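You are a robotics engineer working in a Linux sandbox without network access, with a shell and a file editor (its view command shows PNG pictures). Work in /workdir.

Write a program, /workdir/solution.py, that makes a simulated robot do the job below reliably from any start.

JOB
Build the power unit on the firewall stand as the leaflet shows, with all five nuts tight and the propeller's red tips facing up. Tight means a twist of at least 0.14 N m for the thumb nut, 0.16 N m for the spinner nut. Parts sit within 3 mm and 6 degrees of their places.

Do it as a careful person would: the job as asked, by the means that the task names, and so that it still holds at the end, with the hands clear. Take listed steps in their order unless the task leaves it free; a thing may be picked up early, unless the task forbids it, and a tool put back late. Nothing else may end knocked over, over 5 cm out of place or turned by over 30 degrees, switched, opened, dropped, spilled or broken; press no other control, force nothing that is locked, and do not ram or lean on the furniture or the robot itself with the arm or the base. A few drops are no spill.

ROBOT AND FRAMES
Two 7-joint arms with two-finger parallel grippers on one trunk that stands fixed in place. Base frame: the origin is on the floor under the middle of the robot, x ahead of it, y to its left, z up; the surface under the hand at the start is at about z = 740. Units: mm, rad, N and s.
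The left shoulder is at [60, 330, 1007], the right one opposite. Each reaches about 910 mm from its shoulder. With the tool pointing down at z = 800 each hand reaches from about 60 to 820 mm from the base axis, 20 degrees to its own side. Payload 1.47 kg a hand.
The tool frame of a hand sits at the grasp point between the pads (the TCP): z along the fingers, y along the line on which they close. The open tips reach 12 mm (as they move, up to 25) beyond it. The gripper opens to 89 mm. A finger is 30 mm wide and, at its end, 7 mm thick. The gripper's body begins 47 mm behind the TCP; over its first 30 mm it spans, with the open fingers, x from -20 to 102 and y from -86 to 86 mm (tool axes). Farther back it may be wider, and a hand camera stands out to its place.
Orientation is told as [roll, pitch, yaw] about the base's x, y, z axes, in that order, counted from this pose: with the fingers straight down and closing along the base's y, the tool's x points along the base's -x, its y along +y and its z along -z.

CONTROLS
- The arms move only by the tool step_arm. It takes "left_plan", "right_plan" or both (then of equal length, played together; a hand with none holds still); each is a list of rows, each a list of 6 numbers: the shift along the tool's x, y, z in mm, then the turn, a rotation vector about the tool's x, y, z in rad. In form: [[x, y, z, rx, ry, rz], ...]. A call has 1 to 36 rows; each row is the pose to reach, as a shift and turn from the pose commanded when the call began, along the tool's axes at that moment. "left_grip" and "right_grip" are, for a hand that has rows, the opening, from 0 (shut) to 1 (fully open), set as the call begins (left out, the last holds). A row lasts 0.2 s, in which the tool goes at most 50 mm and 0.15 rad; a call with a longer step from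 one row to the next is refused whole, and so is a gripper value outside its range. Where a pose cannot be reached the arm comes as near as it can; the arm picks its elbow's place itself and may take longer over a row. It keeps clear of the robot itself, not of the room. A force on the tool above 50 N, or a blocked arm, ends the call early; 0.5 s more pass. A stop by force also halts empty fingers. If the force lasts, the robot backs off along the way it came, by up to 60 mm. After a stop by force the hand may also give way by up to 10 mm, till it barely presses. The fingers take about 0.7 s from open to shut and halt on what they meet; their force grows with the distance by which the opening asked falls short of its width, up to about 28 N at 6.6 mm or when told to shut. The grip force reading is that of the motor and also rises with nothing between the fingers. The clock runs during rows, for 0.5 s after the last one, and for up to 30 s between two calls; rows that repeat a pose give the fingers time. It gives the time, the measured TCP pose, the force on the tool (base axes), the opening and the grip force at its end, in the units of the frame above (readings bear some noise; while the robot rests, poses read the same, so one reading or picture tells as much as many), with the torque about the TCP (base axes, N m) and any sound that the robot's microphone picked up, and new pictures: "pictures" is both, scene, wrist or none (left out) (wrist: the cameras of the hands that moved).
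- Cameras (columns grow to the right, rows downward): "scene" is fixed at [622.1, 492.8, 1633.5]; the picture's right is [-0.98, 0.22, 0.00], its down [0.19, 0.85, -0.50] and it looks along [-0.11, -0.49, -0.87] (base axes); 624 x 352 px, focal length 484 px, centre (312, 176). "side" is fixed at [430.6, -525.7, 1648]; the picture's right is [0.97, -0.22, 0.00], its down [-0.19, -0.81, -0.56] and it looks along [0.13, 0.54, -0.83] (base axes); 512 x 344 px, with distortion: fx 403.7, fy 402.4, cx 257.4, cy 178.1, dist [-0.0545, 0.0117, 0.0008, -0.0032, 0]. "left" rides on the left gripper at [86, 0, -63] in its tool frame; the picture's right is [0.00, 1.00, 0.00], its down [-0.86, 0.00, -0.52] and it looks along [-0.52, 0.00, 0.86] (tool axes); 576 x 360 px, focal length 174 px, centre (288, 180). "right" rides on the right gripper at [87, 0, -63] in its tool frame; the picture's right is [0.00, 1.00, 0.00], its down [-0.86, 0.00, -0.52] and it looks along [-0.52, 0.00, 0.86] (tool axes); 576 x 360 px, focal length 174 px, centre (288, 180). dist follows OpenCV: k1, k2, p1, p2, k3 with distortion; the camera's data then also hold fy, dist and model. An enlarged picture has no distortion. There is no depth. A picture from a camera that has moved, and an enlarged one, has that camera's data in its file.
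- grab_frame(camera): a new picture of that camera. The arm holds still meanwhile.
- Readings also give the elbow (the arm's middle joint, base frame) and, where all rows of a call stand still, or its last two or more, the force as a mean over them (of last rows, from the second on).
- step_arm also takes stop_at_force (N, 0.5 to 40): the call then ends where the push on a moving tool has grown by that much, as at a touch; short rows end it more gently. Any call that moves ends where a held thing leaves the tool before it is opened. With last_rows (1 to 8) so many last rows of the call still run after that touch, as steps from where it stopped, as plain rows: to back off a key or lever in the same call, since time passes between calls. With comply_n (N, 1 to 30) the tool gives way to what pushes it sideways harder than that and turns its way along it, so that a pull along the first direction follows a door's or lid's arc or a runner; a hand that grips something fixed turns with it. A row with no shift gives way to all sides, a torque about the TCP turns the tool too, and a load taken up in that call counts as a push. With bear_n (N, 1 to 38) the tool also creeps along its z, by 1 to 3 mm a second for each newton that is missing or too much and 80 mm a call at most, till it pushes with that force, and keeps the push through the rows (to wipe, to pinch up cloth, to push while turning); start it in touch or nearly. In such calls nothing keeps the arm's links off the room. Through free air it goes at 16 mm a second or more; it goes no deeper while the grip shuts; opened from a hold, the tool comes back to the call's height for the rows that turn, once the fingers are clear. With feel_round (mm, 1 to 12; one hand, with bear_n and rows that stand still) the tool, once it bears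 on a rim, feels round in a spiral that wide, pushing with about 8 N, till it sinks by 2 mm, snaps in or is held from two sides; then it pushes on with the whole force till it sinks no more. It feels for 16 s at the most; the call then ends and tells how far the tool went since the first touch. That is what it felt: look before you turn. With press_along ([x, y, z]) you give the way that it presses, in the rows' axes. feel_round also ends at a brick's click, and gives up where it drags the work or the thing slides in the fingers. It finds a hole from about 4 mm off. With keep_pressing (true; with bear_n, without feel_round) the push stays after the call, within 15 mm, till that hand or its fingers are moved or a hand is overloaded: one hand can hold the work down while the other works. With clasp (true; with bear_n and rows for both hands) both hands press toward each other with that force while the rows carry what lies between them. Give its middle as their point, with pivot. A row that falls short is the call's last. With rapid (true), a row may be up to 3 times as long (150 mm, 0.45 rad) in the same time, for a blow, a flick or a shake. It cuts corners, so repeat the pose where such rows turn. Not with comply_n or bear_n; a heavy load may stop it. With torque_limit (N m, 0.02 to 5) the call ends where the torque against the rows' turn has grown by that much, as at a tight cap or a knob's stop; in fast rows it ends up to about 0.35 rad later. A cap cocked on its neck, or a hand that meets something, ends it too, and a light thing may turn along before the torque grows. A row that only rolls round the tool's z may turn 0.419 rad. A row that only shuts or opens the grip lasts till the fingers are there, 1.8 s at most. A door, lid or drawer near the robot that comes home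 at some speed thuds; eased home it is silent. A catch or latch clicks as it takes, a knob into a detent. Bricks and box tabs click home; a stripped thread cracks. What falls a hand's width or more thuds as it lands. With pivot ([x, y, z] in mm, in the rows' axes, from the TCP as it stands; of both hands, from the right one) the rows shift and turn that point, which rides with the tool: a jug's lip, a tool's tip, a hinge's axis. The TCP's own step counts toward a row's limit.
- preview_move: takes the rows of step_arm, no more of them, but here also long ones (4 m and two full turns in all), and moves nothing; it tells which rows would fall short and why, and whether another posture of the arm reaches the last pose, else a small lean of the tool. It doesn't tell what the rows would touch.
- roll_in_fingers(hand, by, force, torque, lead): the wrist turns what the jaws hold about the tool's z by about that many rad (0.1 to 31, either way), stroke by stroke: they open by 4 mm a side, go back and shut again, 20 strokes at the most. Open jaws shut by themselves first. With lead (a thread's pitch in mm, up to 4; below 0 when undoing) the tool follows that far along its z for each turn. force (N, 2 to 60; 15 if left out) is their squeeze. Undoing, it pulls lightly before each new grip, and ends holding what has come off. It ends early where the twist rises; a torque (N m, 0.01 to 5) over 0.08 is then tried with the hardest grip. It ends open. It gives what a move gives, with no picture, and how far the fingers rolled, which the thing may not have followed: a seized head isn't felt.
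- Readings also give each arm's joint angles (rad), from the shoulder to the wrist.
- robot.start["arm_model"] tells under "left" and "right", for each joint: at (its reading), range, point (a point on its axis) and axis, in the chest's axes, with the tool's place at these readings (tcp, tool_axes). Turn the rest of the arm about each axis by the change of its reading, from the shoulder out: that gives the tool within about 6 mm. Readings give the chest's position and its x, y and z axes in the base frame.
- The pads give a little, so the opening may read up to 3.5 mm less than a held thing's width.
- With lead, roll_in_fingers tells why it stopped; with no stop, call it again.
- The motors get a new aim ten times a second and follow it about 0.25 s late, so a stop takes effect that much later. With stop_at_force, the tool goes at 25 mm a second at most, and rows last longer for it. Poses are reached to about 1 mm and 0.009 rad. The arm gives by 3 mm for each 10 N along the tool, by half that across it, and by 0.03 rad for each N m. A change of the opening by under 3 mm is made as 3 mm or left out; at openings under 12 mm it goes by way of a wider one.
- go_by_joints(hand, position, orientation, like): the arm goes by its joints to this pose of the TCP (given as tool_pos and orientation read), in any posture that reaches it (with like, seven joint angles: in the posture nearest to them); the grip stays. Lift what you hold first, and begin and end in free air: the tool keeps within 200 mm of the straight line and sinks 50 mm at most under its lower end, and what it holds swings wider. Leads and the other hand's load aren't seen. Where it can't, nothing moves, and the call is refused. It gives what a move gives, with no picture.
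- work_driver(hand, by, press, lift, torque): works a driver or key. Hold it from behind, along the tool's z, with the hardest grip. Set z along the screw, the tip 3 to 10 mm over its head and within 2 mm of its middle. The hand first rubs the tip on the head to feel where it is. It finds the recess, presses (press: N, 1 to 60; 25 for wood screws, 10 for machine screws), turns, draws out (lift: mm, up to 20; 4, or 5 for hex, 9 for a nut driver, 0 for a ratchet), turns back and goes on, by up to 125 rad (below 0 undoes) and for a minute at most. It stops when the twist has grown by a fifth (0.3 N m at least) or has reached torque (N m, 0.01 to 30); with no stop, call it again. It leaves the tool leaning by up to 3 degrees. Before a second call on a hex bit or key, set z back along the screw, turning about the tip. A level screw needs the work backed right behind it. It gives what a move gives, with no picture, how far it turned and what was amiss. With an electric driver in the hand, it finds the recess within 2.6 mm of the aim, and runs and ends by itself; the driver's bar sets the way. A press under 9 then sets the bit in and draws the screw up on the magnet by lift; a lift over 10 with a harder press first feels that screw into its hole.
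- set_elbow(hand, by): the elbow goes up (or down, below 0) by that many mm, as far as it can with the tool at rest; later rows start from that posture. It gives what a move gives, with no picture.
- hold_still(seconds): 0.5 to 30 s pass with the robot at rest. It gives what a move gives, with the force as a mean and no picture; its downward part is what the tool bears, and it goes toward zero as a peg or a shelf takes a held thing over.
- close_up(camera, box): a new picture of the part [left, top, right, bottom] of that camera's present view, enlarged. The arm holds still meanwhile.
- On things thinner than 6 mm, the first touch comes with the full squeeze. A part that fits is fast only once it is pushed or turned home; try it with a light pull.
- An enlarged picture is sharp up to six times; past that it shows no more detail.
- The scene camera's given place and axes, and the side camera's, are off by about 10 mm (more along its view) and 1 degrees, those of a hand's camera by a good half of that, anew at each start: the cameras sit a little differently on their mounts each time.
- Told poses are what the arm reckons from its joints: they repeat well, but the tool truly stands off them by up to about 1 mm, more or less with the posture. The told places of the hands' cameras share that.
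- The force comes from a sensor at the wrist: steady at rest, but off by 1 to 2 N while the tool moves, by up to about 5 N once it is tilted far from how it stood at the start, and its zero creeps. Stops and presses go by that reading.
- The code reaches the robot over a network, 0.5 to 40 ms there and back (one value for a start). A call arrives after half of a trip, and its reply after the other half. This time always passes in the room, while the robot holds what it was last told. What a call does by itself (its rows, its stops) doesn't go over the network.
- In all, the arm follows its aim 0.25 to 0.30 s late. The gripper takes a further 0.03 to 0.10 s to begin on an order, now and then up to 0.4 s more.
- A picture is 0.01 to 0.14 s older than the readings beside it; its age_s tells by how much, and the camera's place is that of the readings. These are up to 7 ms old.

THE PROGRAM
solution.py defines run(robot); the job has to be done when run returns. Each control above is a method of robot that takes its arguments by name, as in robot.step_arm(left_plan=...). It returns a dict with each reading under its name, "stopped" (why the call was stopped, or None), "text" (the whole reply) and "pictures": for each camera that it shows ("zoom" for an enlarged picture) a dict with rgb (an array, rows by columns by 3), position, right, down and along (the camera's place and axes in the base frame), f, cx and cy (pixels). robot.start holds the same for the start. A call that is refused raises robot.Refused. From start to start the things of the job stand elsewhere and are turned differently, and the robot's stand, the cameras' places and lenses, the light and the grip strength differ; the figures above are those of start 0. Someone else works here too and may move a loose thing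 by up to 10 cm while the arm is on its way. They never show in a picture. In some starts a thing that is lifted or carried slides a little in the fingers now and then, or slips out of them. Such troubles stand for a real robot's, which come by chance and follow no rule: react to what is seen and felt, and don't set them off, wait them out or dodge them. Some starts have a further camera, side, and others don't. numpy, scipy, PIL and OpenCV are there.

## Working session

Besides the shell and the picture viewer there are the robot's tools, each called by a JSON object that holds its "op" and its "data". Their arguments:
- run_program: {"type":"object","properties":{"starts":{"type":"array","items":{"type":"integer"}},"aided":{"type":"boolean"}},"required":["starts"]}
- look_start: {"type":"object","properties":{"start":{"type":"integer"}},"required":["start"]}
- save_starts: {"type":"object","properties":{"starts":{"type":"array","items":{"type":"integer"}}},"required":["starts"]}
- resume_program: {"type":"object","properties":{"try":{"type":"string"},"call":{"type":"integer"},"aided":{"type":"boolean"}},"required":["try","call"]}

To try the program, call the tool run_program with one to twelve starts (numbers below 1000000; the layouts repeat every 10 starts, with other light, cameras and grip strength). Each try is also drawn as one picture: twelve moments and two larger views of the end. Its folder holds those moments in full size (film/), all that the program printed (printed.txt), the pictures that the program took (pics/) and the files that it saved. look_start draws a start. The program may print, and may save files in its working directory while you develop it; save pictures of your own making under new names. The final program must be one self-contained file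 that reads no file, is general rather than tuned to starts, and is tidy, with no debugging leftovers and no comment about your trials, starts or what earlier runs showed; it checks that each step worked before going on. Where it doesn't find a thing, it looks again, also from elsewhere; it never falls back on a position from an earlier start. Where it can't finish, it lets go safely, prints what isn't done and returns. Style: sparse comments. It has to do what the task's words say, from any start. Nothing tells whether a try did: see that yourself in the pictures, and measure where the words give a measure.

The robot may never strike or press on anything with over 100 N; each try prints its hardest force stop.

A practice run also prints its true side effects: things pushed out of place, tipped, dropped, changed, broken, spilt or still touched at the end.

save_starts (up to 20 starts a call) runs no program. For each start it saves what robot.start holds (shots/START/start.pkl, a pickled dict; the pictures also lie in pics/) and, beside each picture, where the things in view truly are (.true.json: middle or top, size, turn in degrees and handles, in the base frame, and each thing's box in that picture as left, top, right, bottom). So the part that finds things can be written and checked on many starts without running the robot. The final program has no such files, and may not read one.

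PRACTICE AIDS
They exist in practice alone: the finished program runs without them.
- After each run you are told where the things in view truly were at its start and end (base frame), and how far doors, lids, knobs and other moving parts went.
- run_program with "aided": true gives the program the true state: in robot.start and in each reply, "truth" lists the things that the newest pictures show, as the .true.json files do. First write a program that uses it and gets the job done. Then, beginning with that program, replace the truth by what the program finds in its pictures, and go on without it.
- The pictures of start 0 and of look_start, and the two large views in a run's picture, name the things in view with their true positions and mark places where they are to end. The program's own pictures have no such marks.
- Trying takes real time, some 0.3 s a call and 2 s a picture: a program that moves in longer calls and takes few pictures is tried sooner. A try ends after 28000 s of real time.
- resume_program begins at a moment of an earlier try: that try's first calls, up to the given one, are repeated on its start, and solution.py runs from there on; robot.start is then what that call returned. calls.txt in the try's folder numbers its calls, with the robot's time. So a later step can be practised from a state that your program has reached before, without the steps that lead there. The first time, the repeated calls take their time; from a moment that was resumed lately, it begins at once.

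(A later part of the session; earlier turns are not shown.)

{"op": "run_program", "data": {"starts": [50,51,52,53,54,55,56,57,58,59], "aided": true}}

```text
start 50: the program ran to its end; ended at 1747 s after 1185 calls; force stops 0; side effects: none; picture: runs/012_start50/film.png
truly, at the start (base frame, mm): speed controller middle [534.0, 211.0, 747.0], turned 26.0 degrees; standoff middle [447.0, -150.0, 752.0], turned 146.0 degrees; standoff middle [589.0, -212.0, 752.0], turned 147.0 degrees; standoff middle [475.0, 169.0, 752.0], turned 7.0 degrees; standoff middle [431.0, -51.0, 752.0], turned -56.0 degrees; outrunner motor middle [748.0, -180.0, 786.0], turned -107.0 degrees; round cowl middle [697.0, 182.0, 784.0], turned 29.0 degrees; propeller driver middle [740.0, -323.0, 745.0], turned 77.0 degrees; wooden propeller middle [630.0, -275.0, 768.0], turned -90.0 degrees; propeller washer middle [501.0, -96.0, 758.0], turned -90.0 degrees; thumb nut middle [443.0, -109.0, 746.0], turned 98.0 degrees; thumb nut middle [549.0, 129.0, 749.0], turned 2.0 degrees; thumb nut middle [361.0, -31.0, 746.0], turned -170.0 degrees; thumb nut middle [392.0, 131.0, 746.0], turned 23.0 degrees; spinner nut middle [624.0, -164.0, 752.0], turned 12.0 degrees; peg board middle [525.0, 0.0, 749.0], turned -90.0 degrees
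truly, at the end (base frame, mm): speed controller middle [689.0, 1.0, 803.0], turned -90.0 degrees; standoff middle [648.0, -42.0, 808.0], turned 155.0 degrees; standoff middle [733.0, -42.0, 808.0], turned 146.0 degrees; standoff middle [733.0, 43.0, 808.0], turned 47.0 degrees; standoff middle [647.0, 43.0, 808.0], turned -37.0 degrees; outrunner motor middle [690.0, 1.0, 867.0], turned -90.0 degrees; round cowl middle [350.0, 206.0, 784.0], turned -41.0 degrees; propeller driver middle [740.0, -323.0, 745.0], turned 77.0 degrees; wooden propeller middle [630.0, -275.0, 768.0], turned -90.0 degrees; propeller washer middle [501.0, -96.0, 758.0], turned -90.0 degrees; thumb nut middle [732.0, 43.0, 830.0], turned 85.0 degrees; thumb nut middle [648.0, 43.0, 830.0], turned 129.0 degrees; thumb nut middle [732.0, -42.0, 830.0], turned 168.0 degrees; thumb nut middle [732.0, 43.0, 842.0], turned -113.0 degrees; spinner nut middle [624.0, -164.0, 752.0], turned 12.0 degrees; main wheel middle [515.0, -361.0, 771.0], turned -90.0 degrees
[210] standoff on stud 3: it is no longer where it was seen
[429] thumb nut on stud 1: it is not between the fingers
[523] thumb nut on stud 1: it is no longer where it was seen
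[951] thumb nut on stud 3: it was not found
[1040] thumb nut on stud 3: it was not found
[1093] thumb nut on stud 3: no hand can get to it
[1182] thumb nut on stud 3: it was not found
[1182] Stopped, as thumb nut on stud 3 did not work out. Not done: thumb nut on stud 3, cowl, driver, propeller, washer, spinner nut.

start 51: the program ran to its end; ended at 1884 s after 984 calls; force stops 0; side effects: none; picture: runs/012_start51/film.png
truly, at the start (base frame, mm): speed controller middle [403.0, 79.0, 747.0], turned -70.0 degrees; standoff middle [410.0, -64.0, 752.0], turned 45.0 degrees; standoff middle [792.0, -113.0, 752.0], turned 156.0 degrees; standoff middle [592.0, 100.0, 752.0], turned -55.0 degrees; standoff middle [536.0, 238.0, 752.0], turned 0.0 degrees; outrunner motor middle [746.0, -227.0, 786.0], turned -180.0 degrees; round cowl middle [708.0, 149.0, 784.0], turned -86.0 degrees; propeller driver middle [587.0, 55.0, 745.0], turned -61.0 degrees; wooden propeller middle [556.0, -340.0, 768.0], turned -85.0 degrees; propeller washer middle [497.0, -183.0, 758.0], turned -88.0 degrees; thumb nut middle [533.0, -67.0, 754.0], turned 13.0 degrees; thumb nut middle [482.0, 95.0, 746.0], turned 106.0 degrees; thumb nut middle [592.0, 139.0, 746.0], turned -118.0 degrees; thumb nut middle [363.0, -61.0, 746.0], turned -25.0 degrees; spinner nut middle [426.0, -169.0, 752.0], turned -18.0 degrees; peg board middle [518.0, -86.0, 749.0], turned -88.0 degrees
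truly, at the end (base frame, mm): speed controller middle [690.0, -50.0, 803.0], turned -90.0 degrees; standoff middle [732.0, -92.0, 808.0], turned 65.0 degrees; standoff middle [648.0, -92.0, 808.0], turned 90.0 degrees; standoff middle [732.0, -7.0, 808.0], turned -65.0 degrees; standoff middle [647.0, -7.0, 808.0], turned -8.0 degrees; outrunner motor middle [691.0, -49.0, 867.0], turned -180.0 degrees; round cowl middle [689.0, -49.0, 832.0], turned -96.0 degrees; propeller driver middle [690.0, -49.0, 879.0], turned -48.0 degrees; wooden propeller middle [691.0, -49.0, 890.0], turned -90.0 degrees; propeller washer middle [691.0, -49.0, 898.0], turned -67.0 degrees; thumb nut middle [732.0, -92.0, 830.0], turned -137.0 degrees; thumb nut middle [648.0, -7.0, 830.0], turned 78.0 degrees; thumb nut middle [732.0, -7.0, 830.0], turned -137.0 degrees; thumb nut middle [648.0, -92.0, 830.0], turned -48.0 degrees; spinner nut middle [691.0, -49.0, 919.0], turned 179.0 degrees; main wheel middle [515.0, -411.0, 771.0], turned -90.0 degrees
[980] The power unit is built and all five nuts are tight.

start 52: the program ran to its end; ended at 1191 s after 749 calls; force stops 0; side effects: none; picture: runs/012_start52/film.png
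truly, at the start (base frame, mm): speed controller middle [542.0, 259.0, 747.0], turned -164.0 degrees; standoff middle [492.0, 131.0, 752.0], turned 34.0 degrees; standoff middle [603.0, 222.0, 752.0], turned 161.0 degrees; standoff middle [446.0, 123.0, 752.0], turned 132.0 degrees; standoff middle [559.0, -177.0, 752.0], turned 143.0 degrees; outrunner motor middle [798.0, -177.0, 786.0], turned 95.0 degrees; round cowl middle [737.0, 247.0, 784.0], turned -14.0 degrees; propeller driver middle [672.0, -149.0, 745.0], turned 57.0 degrees; wooden propeller middle [598.0, -274.0, 768.0], turned -95.0 degrees; propeller washer middle [551.0, -96.0, 758.0], turned -90.0 degrees; thumb nut middle [716.0, 119.0, 746.0], turned -3.0 degrees; thumb nut middle [635.0, 65.0, 749.0], turned 101.0 degrees; thumb nut middle [455.0, -156.0, 746.0], turned -136.0 degrees; thumb nut middle [618.0, -155.0, 746.0], turned -51.0 degrees; spinner nut middle [617.0, -213.0, 752.0], turned 43.0 degrees; propeller rest middle [598.0, -274.0, 755.0], turned -95.0 degrees
truly, at the end (base frame, mm): speed controller middle [741.0, 0.0, 803.0], turned -90.0 degrees; standoff middle [698.0, 43.0, 808.0], turned 64.0 degrees; standoff middle [783.0, 43.0, 808.0], turned -170.0 degrees; standoff middle [698.0, -43.0, 808.0], turned 101.0 degrees; standoff middle [782.0, -43.0, 808.0], turned 102.0 degrees; outrunner motor middle [741.0, 0.0, 867.0], turned 90.0 degrees; round cowl middle [737.0, 247.0, 784.0], turned -14.0 degrees; propeller driver middle [672.0, -149.0, 745.0], turned 57.0 degrees; wooden propeller middle [598.0, -274.0, 768.0], turned -95.0 degrees; propeller washer middle [551.0, -96.0, 758.0], turned -90.0 degrees; thumb nut middle [782.0, 43.0, 830.0], turned -109.0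 degrees; thumb nut middle [635.0, 65.0, 749.0], turned 101.0 degrees; thumb nut middle [445.0, -35.0, 746.0], turned -32.0 degrees; thumb nut middle [782.0, -42.0, 830.0], turned 116.0 degrees; spinner nut middle [617.0, -213.0, 752.0], turned 43.0 degrees; main wheel middle [565.0, -361.0, 771.0], turned -90.0 degrees
[526] thumb nut on stud 4: it is not between the fingers
[593] thumb nut on stud 4: it would not go on
[666] thumb nut on stud 4: it would not go on
[739] thumb nut on stud 4: it would not go on
[739] Stopped, as thumb nut on stud 4 did not work out. Not done: thumb nut on stud 4, thumb nut on stud 2, thumb nut on stud 3, cowl, driver, propeller, washer, spinner nut.

start 53: the program ran to its end; ended at 1877 s after 980 calls; force stops 0; side effects: none; picture: runs/012_start53/film.png
truly, at the start (base frame, mm): speed controller middle [440.0, 121.0, 747.0], turned 79.0 degrees; standoff middle [633.0, -186.0, 752.0], turned 7.0 degrees; standoff middle [795.0, 99.0, 752.0], turned 48.0 degrees; standoff middle [576.0, -183.0, 752.0], turned 22.0 degrees; standoff middle [413.0, -77.0, 752.0], turned -146.0 degrees; outrunner motor middle [720.0, -225.0, 786.0], turned -90.0 degrees; round cowl middle [683.0, 168.0, 784.0], turned -7.0 degrees; propeller driver middle [807.0, -122.0, 745.0], turned 101.0 degrees; wooden propeller middle [631.0, -339.0, 768.0], turned -88.0 degrees; propeller washer middle [501.0, -146.0, 758.0], turned -90.0 degrees; thumb nut middle [541.0, -233.0, 746.0], turned -146.0 degrees; thumb nut middle [585.0, 13.0, 746.0], turned -150.0 degrees; thumb nut middle [587.0, -77.0, 746.0], turned 16.0 degrees; thumb nut middle [462.0, 231.0, 746.0], turned -129.0 degrees; spinner nut middle [449.0, -226.0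, 752.0], turned 150.0 degrees; peg board middle [525.0, -50.0, 749.0], turned -90.0 degrees
truly, at the end (base frame, mm): speed controller middle [689.0, -50.0, 803.0], turned -90.0 degrees; standoff middle [733.0, -8.0, 808.0], turned 37.0 degrees; standoff middle [647.0, -92.0, 808.0], turned -170.0 degrees; standoff middle [733.0, -92.0, 808.0], turned -17.0 degrees; standoff middle [647.0, -7.0, 808.0], turned -126.0 degrees; outrunner motor middle [689.0, -49.0, 867.0], turned -90.0 degrees; round cowl middle [689.0, -50.0, 832.0], turned -27.0 degrees; propeller driver middle [690.0, -49.0, 879.0], turned -138.0 degrees; wooden propeller middle [690.0, -50.0, 890.0], turned -90.0 degrees; propeller washer middle [690.0, -49.0, 898.0], turned -91.0 degrees; thumb nut middle [648.0, -8.0, 830.0], turned -160.0 degrees; thumb nut middle [732.0, -8.0, 830.0], turned 107.0 degrees; thumb nut middle [732.0, -92.0, 830.0], turned 93.0 degrees; thumb nut middle [648.0, -92.0, 830.0], turned -138.0 degrees; spinner nut middle [689.0, -49.0, 919.0], turned -157.0 degrees; main wheel middle [515.0, -411.0, 771.0], turned -90.0 degrees
[975] The power unit is built and all five nuts are tight.

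start 54: the program ran to its end; ended at 1857 s after 961 calls; force stops 0; side effects: none; picture: runs/012_start54/film.png
truly, at the start (base frame, mm): speed controller middle [472.0, 192.0, 747.0], turned -89.0 degrees; standoff middle [501.0, -12.0, 760.0], turned 141.0 degrees; standoff middle [582.0, 57.0, 752.0], turned 75.0 degrees; standoff middle [756.0, 53.0, 752.0], turned 86.0 degrees; standoff middle [806.0, -132.0, 752.0], turned 67.0 degrees; outrunner motor middle [668.0, -216.0, 786.0], turned 178.0 degrees; round cowl middle [657.0, 167.0, 784.0], turned -96.0 degrees; propeller driver middle [447.0, 35.0, 745.0], turned 65.0 degrees; wooden propeller middle [555.0, -339.0, 768.0], turned -96.0 degrees; propeller washer middle [507.0, -174.0, 758.0], turned -89.0 degrees; thumb nut middle [508.0, -117.0, 754.0], turned 37.0 degrees; thumb nut middle [541.0, 227.0, 746.0], turned -176.0 degrees; thumb nut middle [419.0, -23.0, 746.0], turned 178.0 degrees; thumb nut middle [763.0, -227.0, 746.0], turned 79.0 degrees; spinner nut middle [422.0, -147.0, 752.0], turned 74.0 degrees; peg board middle [529.0, -78.0, 749.0], turned -89.0 degrees
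truly, at the end (base frame, mm): speed controller middle [690.0, -50.0, 803.0], turned -90.0 degrees; standoff middle [648.0, -93.0, 808.0], turned 123.0 degrees; standoff middle [648.0, -8.0, 808.0], turned 32.0 degrees; standoff middle [733.0, -8.0, 808.0], turned 118.0 degrees; standoff middle [732.0, -93.0, 808.0], turned 10.0 degrees; outrunner motor middle [691.0, -50.0, 867.0], turned -180.0 degrees; round cowl middle [689.0, -49.0, 832.0], turned -106.0 degrees; propeller driver middle [691.0, -50.0, 879.0], turned 52.0 degrees; wooden propeller middle [690.0, -50.0, 890.0], turned -90.0 degrees; propeller washer middle [690.0, -50.0, 898.0], turned -89.0 degrees; thumb nut middle [732.0, -92.0, 830.0], turned -29.0 degrees; thumb nut middle [648.0, -92.0, 830.0], turned 175.0 degrees; thumb nut middle [648.0, -8.0, 830.0], turned 153.0 degrees; thumb nut middle [732.0, -8.0, 830.0], turned 39.0 degrees; spinner nut middle [691.0, -50.0, 919.0], turned -145.0 degrees; main wheel middle [515.0, -411.0, 771.0], turned -90.0 degrees
[958] The power unit is built and all five nuts are tight.

start 55: the program ran to its end; ended at 1763 s after 923 calls; force stops 0; side effects: none; picture: runs/012_start55/film.png
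truly, at the start (base frame, mm): speed controller middle [435.0, -73.0, 747.0], turned -42.0 degrees; standoff middle [420.0, -165.0, 752.0], turned -57.0 degrees; standoff middle [622.0, 201.0, 752.0], turned 7.0 degrees; standoff middle [549.0, 129.0, 752.0], turned 76.0 degrees; standoff middle [816.0, -87.0, 752.0], turned 136.0 degrees; outrunner motor middle [669.0, -219.0, 786.0], turned -100.0 degrees; round cowl middle [726.0, 134.0, 784.0], turned 89.0 degrees; propeller driver middle [441.0, 15.0, 745.0], turned -101.0 degrees; wooden propeller middle [546.0, -320.0, 768.0], turned -90.0 degrees; propeller washer middle [512.0, -155.0, 758.0], turned -89.0 degrees; thumb nut middle [372.0, 58.0, 746.0], turned -78.0 degrees; thumb nut middle [617.0, 103.0, 746.0], turned -30.0 degrees; thumb nut middle [509.0, 187.0, 746.0], turned -86.0 degrees; thumb nut middle [558.0, 195.0, 746.0], turned 23.0 degrees; spinner nut middle [556.0, -240.0, 752.0], turned -96.0 degrees; peg board middle [534.0, -58.0, 749.0], turned -89.0 degrees
truly, at the end (base frame, mm): speed controller middle [690.0, -49.0, 803.0], turned -90.0 degrees; standoff middle [648.0, -92.0, 808.0], turned -56.0 degrees; standoff middle [732.0, -91.0, 808.0], turned 8.0 degrees; standoff middle [732.0, -7.0, 808.0], turned 64.0 degrees; standoff middle [647.0, -7.0, 808.0], turned -54.0 degrees; outrunner motor middle [691.0, -49.0, 867.0], turned -90.0 degrees; round cowl middle [689.0, -49.0, 832.0], turned 80.0 degrees; propeller driver middle [690.0, -49.0, 879.0], turned -111.0 degrees; wooden propeller middle [691.0, -49.0, 890.0], turned -90.0 degrees; propeller washer middle [691.0, -49.0, 898.0], turned -111.0 degrees; thumb nut middle [648.0, -92.0, 830.0], turned -108.0 degrees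; thumb nut middle [732.0, -7.0, 830.0], turned -49.0 degrees; thumb nut middle [648.0, -7.0, 830.0], turned -129.0 degrees; thumb nut middle [732.0, -92.0, 830.0], turned -73.0 degrees; spinner nut middle [691.0, -49.0, 919.0], turned -135.0 degrees; main wheel middle [515.0, -411.0, 771.0], turned -90.0 degrees
[919] The power unit is built and all five nuts are tight.

start 56: the program ran to its end; ended at 1229 s after 847 calls; force stops 1, the hardest at 50 N; side effects: none; picture: runs/012_start56/film.png
truly, at the start (base frame, mm): speed controller middle [574.0, 212.0, 747.0], turned 58.0 degrees; standoff middle [485.0, 68.0, 752.0], turned 161.0 degrees; standoff middle [428.0, 98.0, 752.0], turned 58.0 degrees; standoff middle [627.0, -212.0, 752.0], turned 79.0 degrees; standoff middle [654.0, 119.0, 752.0], turned -26.0 degrees; outrunner motor middle [794.0, -151.0, 786.0], turned 4.0 degrees; round cowl middle [734.0, 241.0, 784.0], turned 107.0 degrees; propeller driver middle [519.0, -158.0, 745.0], turned -7.0 degrees; wooden propeller middle [661.0, -285.0, 768.0], turned -92.0 degrees; propeller washer middle [551.0, -96.0, 758.0], turned -90.0 degrees; thumb nut middle [556.0, -49.0, 754.0], turned 36.0 degrees; thumb nut middle [495.0, -36.0, 746.0], turned 2.0 degrees; thumb nut middle [431.0, 33.0, 746.0], turned -154.0 degrees; thumb nut middle [424.0, -105.0, 746.0], turned -99.0 degrees; spinner nut middle [694.0, -191.0, 752.0], turned 19.0 degrees; main wheel middle [565.0, -361.0, 771.0], turned -90.0 degrees
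truly, at the end (base frame, mm): speed controller middle [741.0, 0.0, 803.0], turned -90.0 degrees; standoff middle [697.0, 42.0, 808.0], turned -178.0 degrees; standoff middle [697.0, -42.0, 808.0], turned 32.0 degrees; standoff middle [783.0, -42.0, 808.0], turned 43.0 degrees; standoff middle [783.0, 43.0, 808.0], turned -66.0 degrees; outrunner motor middle [741.0, 1.0, 867.0], turned 0.0 degrees; round cowl middle [734.0, 241.0, 784.0], turned 107.0 degrees; propeller driver middle [519.0, -158.0, 745.0], turned -7.0 degrees; wooden propeller middle [661.0, -285.0, 768.0], turned -92.0 degrees; propeller washer middle [551.0, -96.0, 758.0], turned -90.0 degrees; thumb nut middle [782.0, 43.0, 830.0], turned 50.0 degrees; thumb nut middle [782.0, -42.0, 830.0], turned 30.0 degrees; thumb nut middle [431.0, 33.0, 746.0], turned -154.0 degrees; thumb nut middle [424.0, -105.0, 746.0], turned -99.0 degrees; spinner nut middle [694.0, -191.0, 752.0], turned 19.0 degrees; main wheel middle [565.0, -361.0, 771.0], turned -90.0 degrees
[556] thumb nut on stud 4: the hand was held up
[652] thumb nut on stud 4: it is not between the fingers
[748] thumb nut on stud 4: it is not between the fingers
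[844] thumb nut on stud 4: it is not between the fingers
[844] Stopped, as thumb nut on stud 4 did not work out. Not done: thumb nut on stud 4, thumb nut on stud 2, thumb nut on stud 3, cowl, driver, propeller, washer, spinner nut.

start 57: the program ran to its end; ended at 1774 s after 1103 calls; force stops 0; side effects: none; picture: runs/012_start57/film.png
truly, at the start (base frame, mm): speed controller middle [570.0, 126.0, 747.0], turned -171.0 degrees; standoff middle [511.0, 258.0, 752.0], turned 150.0 degrees; standoff middle [479.0, 135.0, 752.0], turned -65.0 degrees; standoff middle [423.0, 54.0, 752.0], turned -33.0 degrees; standoff middle [537.0, -51.0, 760.0], turned 27.0 degrees; outrunner motor middle [720.0, -215.0, 786.0], turned -27.0 degrees; round cowl middle [704.0, 217.0, 784.0], turned 90.0 degrees; propeller driver middle [714.0, 101.0, 745.0], turned 113.0 degrees; wooden propeller middle [632.0, -325.0, 768.0], turned -89.0 degrees; propeller washer middle [501.0, -128.0, 758.0], turned -93.0 degrees; thumb nut middle [589.0, 205.0, 746.0], turned -1.0 degrees; thumb nut middle [510.0, 97.0, 749.0], turned -1.0 degrees; thumb nut middle [601.0, -211.0, 746.0], turned -22.0 degrees; thumb nut middle [372.0, -7.0, 746.0], turned -63.0 degrees; spinner nut middle [523.0, -248.0, 752.0], turned 177.0 degrees; peg board middle [530.0, -34.0, 749.0], turned -93.0 degrees
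truly, at the end (base frame, mm): speed controller middle [691.0, -50.0, 803.0], turned -90.0 degrees; standoff middle [648.0, -92.0, 808.0], turned 121.0 degrees; standoff middle [733.0, -92.0, 808.0], turned -94.0 degrees; standoff middle [648.0, -8.0, 808.0], turned -22.0 degrees; standoff middle [733.0, -8.0, 808.0], turned 7.0 degrees; outrunner motor middle [690.0, -51.0, 867.0], turned 0.0 degrees; round cowl middle [689.0, -49.0, 832.0], turned 70.0 degrees; propeller driver middle [691.0, -50.0, 879.0], turned 103.0 degrees; wooden propeller middle [695.0, -96.0, 881.0], turned -78.0 degrees; propeller washer middle [501.0, -128.0, 758.0], turned -93.0 degrees; thumb nut middle [732.0, -92.0, 830.0], turned -92.0 degrees; thumb nut middle [648.0, -92.0, 830.0], turned -79.0 degrees; thumb nut middle [732.0, -8.0, 830.0], turned -8.0 degrees; thumb nut middle [648.0, -8.0, 830.0], turned -73.0 degrees; spinner nut middle [523.0, -248.0, 752.0], turned 177.0 degrees; main wheel middle [515.0, -411.0, 771.0], turned -90.0 degrees
[835] propeller: the part slipped
[925] propeller: no hand can get to it
[1013] propeller: no hand can get to it
[1101] propeller: no hand can get to it
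[1101] Stopped, as propeller did not work out. Not done: propeller, washer, spinner nut.

start 58: the program ran to its end; ended at 2033 s after 1078 calls; force stops 0; side effects: none; picture: runs/012_start58/film.png
truly, at the start (base frame, mm): speed controller middle [538.0, 130.0, 747.0], turned -14.0 degrees; standoff middle [449.0, 34.0, 752.0], turned -131.0 degrees; standoff middle [588.0, 76.0, 752.0], turned 92.0 degrees; standoff middle [521.0, 2.0, 760.0], turned -81.0 degrees; standoff middle [412.0, 108.0, 752.0], turned 40.0 degrees; outrunner motor middle [692.0, -228.0, 786.0], turned -86.0 degrees; round cowl middle [696.0, 141.0, 784.0], turned -91.0 degrees; propeller driver middle [723.0, -380.0, 745.0], turned 80.0 degrees; wooden propeller middle [636.0, -351.0, 768.0], turned -89.0 degrees; propeller washer middle [501.0, -146.0, 758.0], turned -90.0 degrees; thumb nut middle [591.0, -195.0, 746.0], turned -13.0 degrees; thumb nut middle [505.0, 223.0, 746.0], turned 101.0 degrees; thumb nut middle [427.0, -22.0, 746.0], turned 38.0 degrees; thumb nut middle [415.0, -189.0, 746.0], turned 17.0 degrees; spinner nut middle [545.0, -252.0, 752.0], turned -77.0 degrees; main wheel middle [515.0, -411.0, 771.0], turned -90.0 degrees
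truly, at the end (base frame, mm): speed controller middle [690.0, -50.0, 803.0], turned -90.0 degrees; standoff middle [647.0, -7.0, 808.0], turned -121.0 degrees; standoff middle [733.0, -7.0, 808.0], turned 83.0 degrees; standoff middle [733.0, -92.0, 808.0], turned -92.0 degrees; standoff middle [648.0, -92.0, 808.0], turned 9.0 degrees; outrunner motor middle [690.0, -50.0, 867.0], turned -90.0 degrees; round cowl middle [689.0, -49.0, 832.0], turned -101.0 degrees; propeller driver middle [690.0, -50.0, 879.0], turned 43.0 degrees; wooden propeller middle [690.0, -50.0, 890.0], turned -90.0 degrees; propeller washer middle [690.0, -50.0, 898.0], turned -90.0 degrees; thumb nut middle [732.0, -7.0, 830.0], turned 0.0 degrees; thumb nut middle [648.0, -7.0, 830.0], turned 53.0 degrees; thumb nut middle [732.0, -92.0, 830.0], turned -71.0 degrees; thumb nut middle [648.0, -92.0, 830.0], turned 17.0 degrees; spinner nut middle [690.0, -50.0, 919.0], turned -155.0 degrees; main wheel middle [515.0, -411.0, 771.0], turned -90.0 degrees
[779] driver: the fingers missed it
[914] spinner nut: it is no longer where it was seen
[1074] The power unit is built and all five nuts are tight.

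start 59: the program ran to its end; ended at 1698 s after 855 calls; force stops 0; side effects: none; picture: runs/012_start59/film.png
truly, at the start (base frame, mm): speed controller middle [520.0, 15.0, 747.0], turned 9.0 degrees; standoff middle [388.0, -254.0, 752.0], turned -168.0 degrees; standoff middle [441.0, -165.0, 752.0], turned 116.0 degrees; standoff middle [639.0, -271.0, 752.0], turned 20.0 degrees; standoff middle [611.0, -356.0, 752.0], turned -180.0 degrees; outrunner motor middle [729.0, -325.0, 786.0], turned -89.0 degrees; round cowl middle [726.0, 41.0, 784.0], turned -89.0 degrees; propeller driver middle [713.0, -484.0, 745.0], turned -46.0 degrees; wooden propeller middle [628.0, -430.0, 768.0], turned -89.0 degrees; propeller washer middle [501.0, -246.0, 758.0], turned -90.0 degrees; thumb nut middle [591.0, 91.0, 746.0], turned 164.0 degrees; thumb nut middle [475.0, 80.0, 746.0], turned 57.0 degrees; thumb nut middle [488.0, -104.0, 754.0], turned -163.0 degrees; thumb nut middle [513.0, -331.0, 746.0], turned -54.0 degrees; spinner nut middle [430.0, -338.0, 752.0], turned -84.0 degrees; peg board middle [525.0, -150.0, 749.0], turned -90.0 degrees
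truly, at the end (base frame, mm): speed controller middle [690.0, -149.0, 803.0], turned -90.0 degrees; standoff middle [648.0, -192.0, 808.0], turned -167.0 degrees; standoff middle [648.0, -108.0, 808.0], turned 105.0 degrees; standoff middle [733.0, -107.0, 808.0], turned 30.0 degrees; standoff middle [732.0, -192.0, 808.0], turned -168.0 degrees; outrunner motor middle [691.0, -150.0, 867.0], turned -90.0 degrees; round cowl middle [689.0, -150.0, 832.0], turned -99.0 degrees; propeller driver middle [690.0, -149.0, 879.0], turned -4.0 degrees; wooden propeller middle [690.0, -149.0, 890.0], turned -90.0 degrees; propeller washer middle [690.0, -150.0, 898.0], turned -100.0 degrees; thumb nut middle [732.0, -107.0, 830.0], turned 140.0 degrees; thumb nut middle [648.0, -107.0, 830.0], turned -43.0 degrees; thumb nut middle [732.0, -192.0, 830.0], turned 100.0 degrees; thumb nut middle [648.0, -192.0, 830.0], turned -39.0 degrees; spinner nut middle [691.0, -150.0, 919.0], turned -95.0 degrees; main wheel middle [515.0, -511.0, 771.0], turned -90.0 degrees
[851] The power unit is built and all five nuts are tight.
```

```bash
cd /workdir/runs; for s in 50 51 52 53 54 55 56 57 58 59; do echo == $s; grep -E "stroke |tight after|ladder|MOVED|SOUND|refused|travel:|real|slip" 012_start$s/log.txt | sed 's/  */ /g; s/np.float64//g' | cut -c1-150 ; done
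```

```text
== 50
[304 399s] stroke left [724.46 48.16 855.1 2.53 0.6 ] (0.6, -7, 17, (4.409085711144568))
[630 870s] stroke left [724.46 48.16 855.1 2.53 0.6 ] (0.6, -7, 17, (4.409085711144568))
[645 894s] tight after 0.24 [0. 0. 0.] [732. 43. 830.] y85 
[649 902s] ladder [False] [732. 43. 830.] y85 
[670 937s] stroke right [732.55 -48.63 854.62 -1.55 0.35] (0.35, -1, 13, (4.413549322401093))
[829 1248s] tight after 6.64 [-0.55 -0.62 0. ] [732. -42. 830.] y-191 
[833 1254s] ladder [False] [732. -42. 830.] y-192 
[845 1272s] refused [ 0.34 0.31 -0.01 2.07 0.22 0.72 1.8 ] [ 0.24 0.24 -0.01 2.44 1.4 1.13 -2.63]
[868 1311s] stroke left [646.42 43.21 850.99 3.32 0. ] (0.0, 0, 29, (4.448966181643625))
[940 1510s] tight after 6.29 [1.4 0.01 0. ] [648. 43. 830.] y-226 
[950 1527s] ladder [True, True, False] [648. 43. 830.] y-231 
[1184 1746s] real 3904.52
== 51
[89 120s] refused [ 0.22 0.64 -0.08 1.36 1. 0.75 -1.42] [ 0.75 -0.2 0. 2.88 -1.29 0.89 2.53]
[225 317s] stroke right [730.08 -12.84 853.48 -1.92 0.2 ] (0.2, 0, 15, (4.4015071582035885))
[381 619s] tight after 7.48 [1.12 0.36 0. ] [732. -7. 830.] y-135 
[388 630s] ladder [True, False] [732. -7. 830.] y-137 
[405 655s] stroke right [ 733.07 -100.56 854.62 -1.4 0.35] (0.35, -1, 15, (4.413364148839174))
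[573 1000s] tight after 8.05 [1.17 0.33 0. ] [732. -92. 830.] y-137 
[577 1007s] ladder [False] [732. -92. 830.] y-137 
[602 1053s] stroke right [647. -8.12 850.99 -2.92 0. ] (0.0, 0, 29, (4.440023500465264))
[673 1246s] tight after 6.02 [0.42 0.94 0. ] [648. -7. 830.] y82 
[680 1256s] ladder [True, False] [648. -7. 830.] y78 
[699 1288s] stroke right [646.94 -93.03 850.99 -1.36 0. ] (0.0, 0, 29, (4.448992843213774))
[771 1481s] tight after 6.18 [0. 0.83 0. ] [648. -92. 830.] y-46 
[778 1494s] ladder [True, False] [648. -92. 830.] y-48 
[903 1670s] stroke right [689.37 -50.61 928.83 0.08 0. ] (0.0, 0, 31, (4.409511434838816))
[969 1862s] tight after 6.11 [1.5 1.79 0. ] [691. -49. 918.5] y-177 [691. -49. 890.] y0
[979 1877s] ladder [True, True, True] [691. -49. 918.5] y-181 [691. -49. 890.] y0
[983 1884s] real 4397.61
== 52
[203 295s] stroke left [773.88 48.15 854.78 2.62 0.7 ] (0.7, -8, 13, (4.418090549504304))
[359 587s] tight after 6.49 [-0.05 -2.5 0. ] [782. 43. 830.] y-106 
[366 597s] ladder [True, False] [782. 43. 830.] y-109 
[386 626s] stroke right [781.06 -51.71 854.78 -1.78 0.7 ] (0.7, -8, 13, (4.417389482020277))
[749 1191s] real 2710.93
== 53
[253 389s] stroke right [731.84 -9.77 853.48 -1.92 0.2 ] (0.2, 0, 15, (4.353130837907193))
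[390 658s] tight after 6.51 [-1.02 -1.84 0. ] [732. -8. 830.] y-253 
[397 670s] ladder [True, False] [732. -8. 830.] y-253 
[407 686s] refused [ 0.56 0.31 0.02 2.28 -2.06 0.52 2.5 ] [ 0.08 0.79 -0.01 1.24 0.98 1.25 -1.9 ]
[408 689s] refused [ 0.32 0.55 0.01 1.76 -0.54 0.88 0.3 ] [ 0.08 0.79 -0.01 1.24 0.98 1.25 -1.9 ]
[419 707s] stroke right [734.97 -97.25 854.62 -1.4 0.35] (0.35, -1, 15, (4.410467191625659))
[560 990s] tight after 6.77 [0.3 0.7 0. ] [732. -92. 830.] y-266 
[567 1002s] ladder [True, False] [732. -92. 830.] y-267 
[590 1036s] stroke right [648.71 -4.99 850.99 -2.92 0. ] (0.0, 0, 29, (4.441000998822385))
[661 1230s] tight after 6.09 [-1.06 -1.35 0. ] [648. -8. 830.] y-156 
[671 1244s] ladder [True, True, False] [648. -8. 830.] y-160 
[691 1271s] stroke right [648.82 -90.07 850.99 -1.35 0. ] (0.0, 0, 29, (4.449007328620339))
[763 1469s] tight after 6.2 [-1.41 -1.07 0. ] [648. -92. 830.] y-137 
[770 1482s] ladder [True, False] [648. -92. 830.] y-138 
[898 1671s] stroke right [690.87 -54.47 928.83 -1.6 0. ] (0.0, 7, 31, (4.409654041326838))
[964 1860s] tight after 6.04 [-0.86 -1.86 0. ] [689. -49. 918.5] y-157 [690. -50. 890.] y0
[974 1871s] ladder [True, True, True] [689. -49. 918.5] y-157 [690. -50. 890.] y0
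[978 1877s] real 4691.87
== 54
[209 292s] stroke right [731.78 -11.56 853.48 -1.99 0.2 ] (0.2, 0, 15, (4.09786964151068))
[362 593s] tight after 7.29 [-0.06 -0.85 0. ] [732. -8. 830.] y42 
[372 608s] ladder [True, True, False] [732. -8. 830.] y38 
[390 633s] stroke right [734.86 -99.4 854.62 -1.4 0.35] (0.35, -1, 15, (4.41141084238685))
[546 968s] tight after 7.57 [0. 0.99 0. ] [732. -92. 830.] y-28 
[553 980s] ladder [True, False] [732. -92. 830.] y-29 
[575 1014s] stroke right [648.8 -6.95 850.99 -2.92 0. ] (0.0, 0, 29, (4.439761226023284))
[646 1206s] tight after 6.12 [-1.25 -0.38 0. ] [648. -8. 830.] y-202 
[656 1221s] ladder [True, True, False] [648. -8. 830.] y-207 
[674 1246s] stroke right [648.72 -91.63 850.99 -1.36 0. ] (0.0, 0, 29, (4.448934369986823))
[746 1442s] tight after 6.09 [-1.2 -0.53 0. ] [648. -92. 830.] y-176 
[756 1462s] ladder [True, True, False] [648. -92. 830.] y-185 
[881 1642s] stroke right [691.04 -56.33 928.83 -1.6 0. ] (0.0, 7, 31, (4.4103696747080425))
[947 1835s] tight after 6.12 [-0.24 -1.34 0. ] [691. -50. 918.5] y-137 [690. -50. 890.] y0
[957 1851s] ladder [True, True, True] [691. -50. 918.5] y-145 [690. -50. 890.] y0
[961 1857s] real 4481.91
== 55
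[221 307s] stroke right [733.06 -4. 853.48 -2.13 0.2 ] (0.2, -7, 15, (4.409438366074772))
[353 570s] tight after 6.28 [ 0.18 -2.5 0. ] [732. -7. 830.] y-43 
[363 591s] ladder [True, True, False] [732. -7. 830.] y-49 
[381 614s] stroke right [733.6 -97.97 854.62 -1.4 0.35] (0.35, -1, 15, (4.4122155383323))
[513 880s] tight after 6.33 [ 1.72 -0.57 0. ] [732. -92. 830.] y-72 
[517 887s] ladder [False] [732. -92. 830.] y-73 
[541 929s] stroke right [647.29 -5.75 850.99 -2.92 0. ] (0.0, 0, 29, (4.440310880954171))
[612 1124s] tight after 6.21 [ 0.52 -0.61 0. ] [648. -7. 830.] y-119 
[622 1140s] ladder [True, True, False] [648. -7. 830.] y-129 
[639 1163s] stroke right [647.44 -90.7 850.99 -1.35 0. ] (0.0, 0, 29, (4.448995235895092))
[711 1355s] tight after 6.06 [ 0.88 -0.53 0. ] [648. -92. 830.] y-104 
[718 1366s] ladder [True, False] [648. -92. 830.] y-108 
[807 1498s] refused [ 0.07 0.37 -0.02 1.96 0.41 0.98 0.96] [ 0.24 0.33 -0. 2.42 1.43 1.12 -2.7 ]
[842 1544s] stroke right [689.75 -48.15 928.83 0.08 0. ] (0.0, 0, 31, (4.206406387380633))
[908 1741s] tight after 6.08 [ 1.28 -0.09 0. ] [691. -49. 918.5] y-127 [691. -49. 890.] y0
[918 1756s] ladder [True, True, True] [691. -49. 918.5] y-135 [691. -49. 890.] y0
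[922 1762s] real 4106.26
== 56
[209 298s] stroke left [774.1 47.94 854.78 2.62 0.7 ] (0.7, -8, 13, (4.418278990990085))
[380 621s] tight after 6.95 [-0.22 -1.83 0. ] [782. 43. 830.] y50 
[384 628s] ladder [False] [782. 43. 830.] y50 
[404 658s] stroke right [779.12 -51.83 854.78 -1.78 0.7 ] (0.7, -8, 13, (4.418811309792606))
[645 1007s] stroke right [779.12 -51.83 854.78 -1.78 0.7 ] (0.7, -8, 13, (4.418811309792606))
[741 1102s] stroke right [779.12 -51.83 854.78 -1.78 0.7 ] (0.7, -8, 13, (4.418811309792606))
[837 1192s] stroke right [779.12 -51.83 854.78 -1.78 0.7 ] (0.7, -8, 13, (4.418811309792606))
[847 1229s] real 2869.26
== 57
[203 281s] stroke right [730.47 -14.01 853.48 -1.93 0.2 ] (0.2, 0, 15, (4.409071698496368))
[347 563s] tight after 6.89 [1.74 1.02 0. ] [732. -8. 830.] y-6 
[354 574s] ladder [True, False] [732. -8. 830.] y-9 
[371 597s] stroke right [ 733.05 -101.73 854.62 -1.4 0.35] (0.35, -1, 15, (4.413881234276849))
[566 996s] tight after 9.15 [1.97 2.06 0. ] [732. -92. 830.] y-91 
[570 1003s] ladder [False] [732. -92. 830.] y-92 
[593 1037s] stroke right [647.18 -9.1 850.99 -2.92 0. ] (0.0, 0, 29, (4.4399641607373335))
[664 1229s] tight after 6.19 [0.2 0.6 0. ] [648. -8. 830.] y-72 
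[671 1240s] ladder [True, False] [648. -8. 830.] y-73 
[703 1285s] stroke right [646.93 -93.78 850.99 -1.36 0. ] (0.0, 0, 29, (4.448932760191856))
[775 1477s] tight after 6.21 [0.99 0.34 0. ] [648. -92. 830.] y-77 
[782 1490s] ladder [True, False] [648. -92. 830.] y-79 
[835 1572s] travel: short stopped (right hand): the held thing left the tool; the commanded pose is now the measured one [684.8 -81.7 957.8 -3.14 0.2 
[835 1572s] PRINT propeller: the part slipped
[1103 1774s] real 4127.12
== 58
[205 287s] stroke right [729.54 -12.75 853.48 -1.92 0.2 ] (0.2, 0, 15, (4.409152839212144))
[361 608s] tight after 7.46 [ 0.75 -1.05 0. ] [732. -7. 830.] y2 
[368 619s] ladder [True, False] [732. -7. 830.] y0 
[388 653s] stroke right [ 732.47 -100.47 854.62 -1.4 0.35] (0.35, -1, 15, (4.413820487558526))
[544 996s] tight after 7.6 [ 2.5 -0.23 0. ] [732. -92. 830.] y-71 
[548 1003s] ladder [False] [732. -92. 830.] y-71 
[571 1039s] stroke right [646.26 -8.17 850.99 -2.92 0. ] (0.0, 0, 29, (4.440072365513805))
[642 1232s] tight after 6.25 [0.43 0.03 0. ] [648. -7. 830.] y54 
[649 1245s] ladder [True, False] [648. -7. 830.] y53 
[669 1282s] stroke right [646.34 -92.88 850.99 -1.36 0. ] (0.0, 0, 29, (4.4489747444909264))
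[741 1480s] tight after 6.18 [0.52 0.18 0. ] [648. -92. 830.] y18 
[748 1490s] ladder [True, False] [648. -92. 830.] y17 
[960 1772s] refused [0.7 0.36 0.04 1.93 0. 1.2 0.02] [ 1.24 0.38 0. 2.4 -1.38 1.14 2.74]
[994 1813s] stroke right [688.8 -50.49 928.83 0.08 0. ] (0.0, 0, 31, (4.409910756151232))
[1063 2011s] tight after 6.05 [0.51 0.46 0. ] [690. -50. 918.5] y-155 [690. -50. 890.] y0
[1073 2026s] ladder [True, True, False] [690. -50. 918.5] y-155 [690. -50. 890.] y0
[1077 2033s] real 4640.39
== 59
[249 342s] stroke right [ 732.77 -104.96 853.48 -1.7 0.2 ] (0.2, -7, 21, (4.426174962505631))
[345 562s] tight after 6.07 [-0.38 -1.64 0. ] [ 732. -107. 830.] y-215 
[355 577s] ladder [True, True, False] [ 732. -107. 830.] y-220 
[373 601s] stroke right [ 732.76 -191.69 850.99 -2.94 0. ] (0.0, 0, 29, (4.425127381045858))
[445 796s] tight after 6.16 [-0.73 -0.66 0. ] [ 732. -192. 830.] y-253 
[455 813s] ladder [True, True, False] [ 732. -192. 830.] y-260 
[472 839s] stroke right [ 647.67 -107.07 850.99 -2.92 0. ] (0.0, 0, 29, (4.44891436767193))
[544 1040s] tight after 6.26 [-0.13 -0.06 0. ] [ 648. -107. 830.] y-38 
[554 1058s] ladder [True, True, False] [ 648. -107. 830.] y-44 
[573 1094s] stroke right [ 647.91 -191.92 850.99 -1.37 0. ] (0.0, 0, 29, (4.449274244911969))
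[645 1289s] tight after 6.07 [-0.06 0.21 0. ] [ 648. -192. 830.] y-31 
[655 1306s] ladder [True, True, False] [ 648. -192. 830.] y-39 
[739 1433s] refused [-0.1 0.11 -0.05 2.4 0.33 0.9 0.58] [ 0.33 0.34 -0. 2.4 1.51 1.08 -2.69]
[774 1480s] stroke right [ 690.22 -149.38 928.83 -0.2 0. ] (0.0, 0, 31, (4.441077647883573))
[840 1679s] tight after 6.08 [ 0.81 -0.32 0. ] [ 691. -150. 918.5] y-95 [ 690. -149. 890.] y0
[850 1691s] ladder [True, True, True] [ 691. -150. 918.5] y-95 [ 690. -149. 890.] y0
[854 1698s] real 4037.25
```

```bash
cd /workdir/runs; for s in 50 52 56; do echo == $s; grep -B14 -m1 -E "PRINT thumb nut" 012_start$s/log.txt | sed 's/  */ /g' | cut -c1-190 ; done; grep -B8 "PRINT thumb nut" 012_start56/log.txt | tail -n 22 | sed 's/  */ /g' | cut -c1-190
```

```text
== 50
[389 587s] st 1.12 0.19 [-1.4 2.4 0. ] 19.7 [-0.41 -1.72 -0.1 ] 0.8 
[392 594s] st 1.12 0.19 [-0.8 -1.2 0. ] 19.7 [-0.7 -1.01 -0.6 ] 0.81 
[395 600s] st 1.12 0.19 [ 3.3 -1.2 -0. ] 18.3 [-1.03 -1.42 -0.8 ] 0.84 
[398 607s] st 1.12 0.19 [-2.4 2.6 0. ] 19.7 [-0.1 -1.12 -0.4 ] 0.83 
[401 613s] st 1.12 0.19 [ 1.9 -0.5 0. ] 18.3 [-0.91 -0.93 -0.5 ] 0.84 
[404 620s] st 1.12 0.19 [-2.3 1.4 0. ] 19.7 [-0.36 -1.79 -0.8 ] 0.87 
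[407 627s] st 1.12 0.19 [ 1.2 -0.3 -0. ] 19.1 [-0.87 -1.1 -0.4 ] 0.87 
[410 634s] st 1.11 0.19 [ 0.4 0.2 -0. ] 18.8 [-0.87 -1.48 -0.3 ] 0.89 
[413 639s] st 0.67 0.19 [ 1.2 -0.9 0. ] 18.8 [-1.03 -1.33 -0.2 ] 0.83 stopped in row 7 (left hand): the torque grew by the amount asked; the
[416 645s] st 0.73 0.19 [-2.7 0.3 0. ] 18.8 [-0.53 0.37 0.4 ] 0.85 stopped in row 8 (left hand): the torque grew by the amount asked; the
[419 652s] st 0.98 0.19 [-3.8 -0.2 0. ] 20.0 [ 0.46 -0.8 -0.4 ] 0.88 
[422 657s] st 0.0 0.19 [ 1.3 -1.2 0. ] 19.1 [ 0.57 -1.45 0. ] 0.35 stopped in row 2 (left hand): the torque grew by the amount asked; the
[425 661s] st 0.04 0.19 [ 2.2 -2.9 -0. ] 19.7 [-0.88 -0.72 -0.3 ] 0.4 stopped in row 3 (left hand): the torque grew by the amount asked; the
[428 668s] st 0.97 0.19 [-4.6 6.3 0. ] 0.0 [-0.94 0.71 0.3 ] 0.87 
[429 669s] PRINT thumb nut on stud 1: it is not between the fingers
== 52
[486 816s] st 0.85 0.19 [-0.4 -0.1 -0. ] 18.4 [-2.98 -0.11 -0.08] 0.03 
[489 822s] st 0.84 0.19 [-4.1 -1.7 0. ] 18.4 [-2.35 -0.01 0.62] 0.03 
[492 828s] st 0.85 0.19 [-0.3 0.3 0. ] 18.4 [-2.52 0.13 0.02] 0.05 
[495 833s] st 0.84 0.19 [ 0. 0.1 -0. ] 18.9 [-2.89 -0.19 -0.18] 0.06 
[498 840s] st 0.84 0.19 [-0.3 -0.9 -0. ] 18.4 [-2.69 0.1 0.52] 0.06 
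[501 846s] st 0.84 0.19 [0.4 0. 0. ] 18.9 [-3.17 -0.33 -0.08] 0.07 
[504 852s] st 0.84 0.19 [ 0.2 -0.4 0. ] 18.9 [-3.4 -0.33 0.32] 0.08 
[507 858s] st 0.84 0.19 [-3. -1. 0.] 18.9 [-2.42 -0.4 -0.18] 0.08 
[510 863s] st 0.84 0.19 [-0.2 -0.7 0. ] 18.9 [-2.98 -0.32 -0.18] 0.09 
[513 869s] st 0.85 0.19 [-0.3 0.2 0. ] 18.9 [-3.06 -0.46 0.22] 0.1 
[516 875s] st 0.84 0.19 [-0.5 0.2 0. ] 18.9 [-3.34 -0.28 0.32] 0.1 
[519 880s] st 0.84 0.19 [-0.7 -1.1 0. ] 18.9 [-3.5 -0.29 -0.08] 0.12 
[522 886s] st 0.84 0.19 [-0.5 0.1 0. ] 18.9 [-3.44 -0.51 -0.28] 0.14 
[525 892s] st 0.84 0.19 [-11.8 -5.1 0. ] 13.9 [-3.7 -0.11 0.72] 0.13 
[526 893s] PRINT thumb nut on stud 4: it is not between the fingers
== 56
[516 871s] st 0.84 0.19 [ 0.7 -0.5 0. ] 18.4 [-1.65 -0.81 0.32] 0.07 
[519 876s] st 0.84 0.19 [-1.8 -0.9 -0. ] 18.4 [-2.4 -0.77 0.12] 0.07 
[522 882s] st 0.84 0.19 [2.7 0.6 0. ] 18.4 [-1.76 -0.4 0.22] 0.07 
[525 888s] st 0.84 0.19 [ 0.4 -0.1 0. ] 18.4 [-2.18 -0.65 0.22] 0.09 
[528 894s] st 0.84 0.19 [-0.2 0. 0. ] 18.4 [-2.31 -0.54 -0.08] 0.1 
[531 899s] st 0.84 0.19 [-0.3 -0.5 0. ] 18.4 [-2.09 -0.94 0.02] 0.1 
[534 904s] st 0.84 0.19 [-0.4 -0.1 -0. ] 18.4 [-2.17 -0.3 -0.08] 0.11 
[537 910s] st 0.84 0.19 [-0.2 -1. 0. ] 18.4 [-2.54 -0.59 0.12] 0.13 
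[540 916s] st 0.84 0.19 [ 2.3 1. -0. ] 18.4 [-2.42 -0.61 -0.08] 0.13 
[543 921s] st 0.84 0.19 [-0.7 -0.8 0. ] 18.4 [-2.6 -0.69 -0.58] 0.14 
[546 927s] st 0.84 0.19 [ 0.1 -0.2 0. ] 18.4 [-2.35 -0.63 0.02] 0.15 
[549 933s] st 0.84 0.19 [ 0.5 -0.1 0. ] 18.4 [-3.26 -1.01 0.62] 0.16 
[552 938s] st 0.84 0.19 [ 3. 0.8 -0. ] 18.4 [-2.4 -0.51 0.02] 0.17 
[555 944s] st 0.8 0.19 [-4.3 0.3 0. ] 0.0 [-4.3 -2.08 7.22] 0.23 stopped in row 8 (right hand): the force on the tool passed its limit 
[556 945s] PRINT thumb nut on stud 4: the hand was held up
[540 916s] st 0.84 0.19 [ 2.3 1. -0. ] 18.4 [-2.42 -0.61 -0.08] 0.13 
[543 921s] st 0.84 0.19 [-0.7 -0.8 0. ] 18.4 [-2.6 -0.69 -0.58] 0.14 
[546 927s] st 0.84 0.19 [ 0.1 -0.2 0. ] 18.4 [-2.35 -0.63 0.02] 0.15 
[549 933s] st 0.84 0.19 [ 0.5 -0.1 0. ] 18.4 [-3.26 -1.01 0.62] 0.16 
[552 938s] st 0.84 0.19 [ 3. 0.8 -0. ] 18.4 [-2.4 -0.51 0.02] 0.17 
[555 944s] st 0.8 0.19 [-4.3 0.3 0. ] 0.0 [-4.3 -2.08 7.22] 0.23 stopped in row 8 (right hand): the force on the tool passed its limit 
[556 945s] PRINT thumb nut on stud 4: the hand was held up
[595 970s] survey 7 of 8 boar86(576,1,740) rest78(662,-285,740) prop85(662,-285,762) cowl68(732,242,740) wash95(552,-95,756) nut95(432,34,740) nut94(425,-105,740) driv88(520,-157,740) spinL7
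[645 1007s] survey 7 of 8 boar86(575,1,740) rest81(659,-285,740) prop88(660,-285,762) cowl72(732,243,740) wash98(550,-96,756) nut95(423,-105,740) nut95(430,34,740) driv88(518,-157,740) spinL
[645 1007s] stroke right [779.12 -51.83 854.78 -1.78 0.7 ] (0.7, -8, 13, np.float64(4.418811309792606))
[651 1037s] st 0.84 0.19 [-10.4 -4. 0. ] 0.0 [ 0.46 -0.27 0.42] -0.23 
[652 1038s] PRINT thumb nut on stud 4: it is not between the fingers
[691 1064s] survey 7 of 8 boar91(576,1,740) rest79(662,-285,740) prop84(661,-285,762) cowl70(732,242,740) nut96(431,32,740) wash95(552,-96,756) nut94(425,-105,740) driv88(520,-157,740) spinL
[741 1102s] survey 7 of 8 boar91(575,1,740) rest79(661,-285,740) prop86(660,-285,762) cowl71(732,243,740) wash97(550,-95,756) nut96(430,32,740) nut95(423,-105,740) driv89(518,-158,740) spinL
[741 1102s] stroke right [779.12 -51.83 854.78 -1.78 0.7 ] (0.7, -8, 13, np.float64(4.418811309792606))
[747 1130s] st 0.84 0.19 [-11.6 -5. 0. ] 0.0 [ 0.16 -0.47 0.02] -0.23 
[748 1131s] PRINT thumb nut on stud 4: it is not between the fingers
[787 1155s] survey 7 of 8 boar90(576,1,740) rest79(662,-285,740) prop84(662,-285,762) cowl70(732,242,740) nut95(431,32,740) wash95(552,-95,756) nut93(425,-105,740) driv89(520,-157,740) spinL
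[837 1192s] survey 7 of 8 boar90(575,1,740) rest79(661,-285,740) prop87(660,-285,762) cowl71(732,243,740) wash97(550,-96,756) nut95(423,-105,740) nut95(429,32,740) driv89(519,-157,740) spinL
[837 1192s] stroke right [779.12 -51.83 854.78 -1.78 0.7 ] (0.7, -8, 13, np.float64(4.418811309792606))
[843 1224s] st 0.84 0.19 [-10.6 -4.7 0. ] 14.1 [ 0.26 -0.27 -0.58] -0.21 
[844 1224s] PRINT thumb nut on stud 4: it is not between the fingers
```

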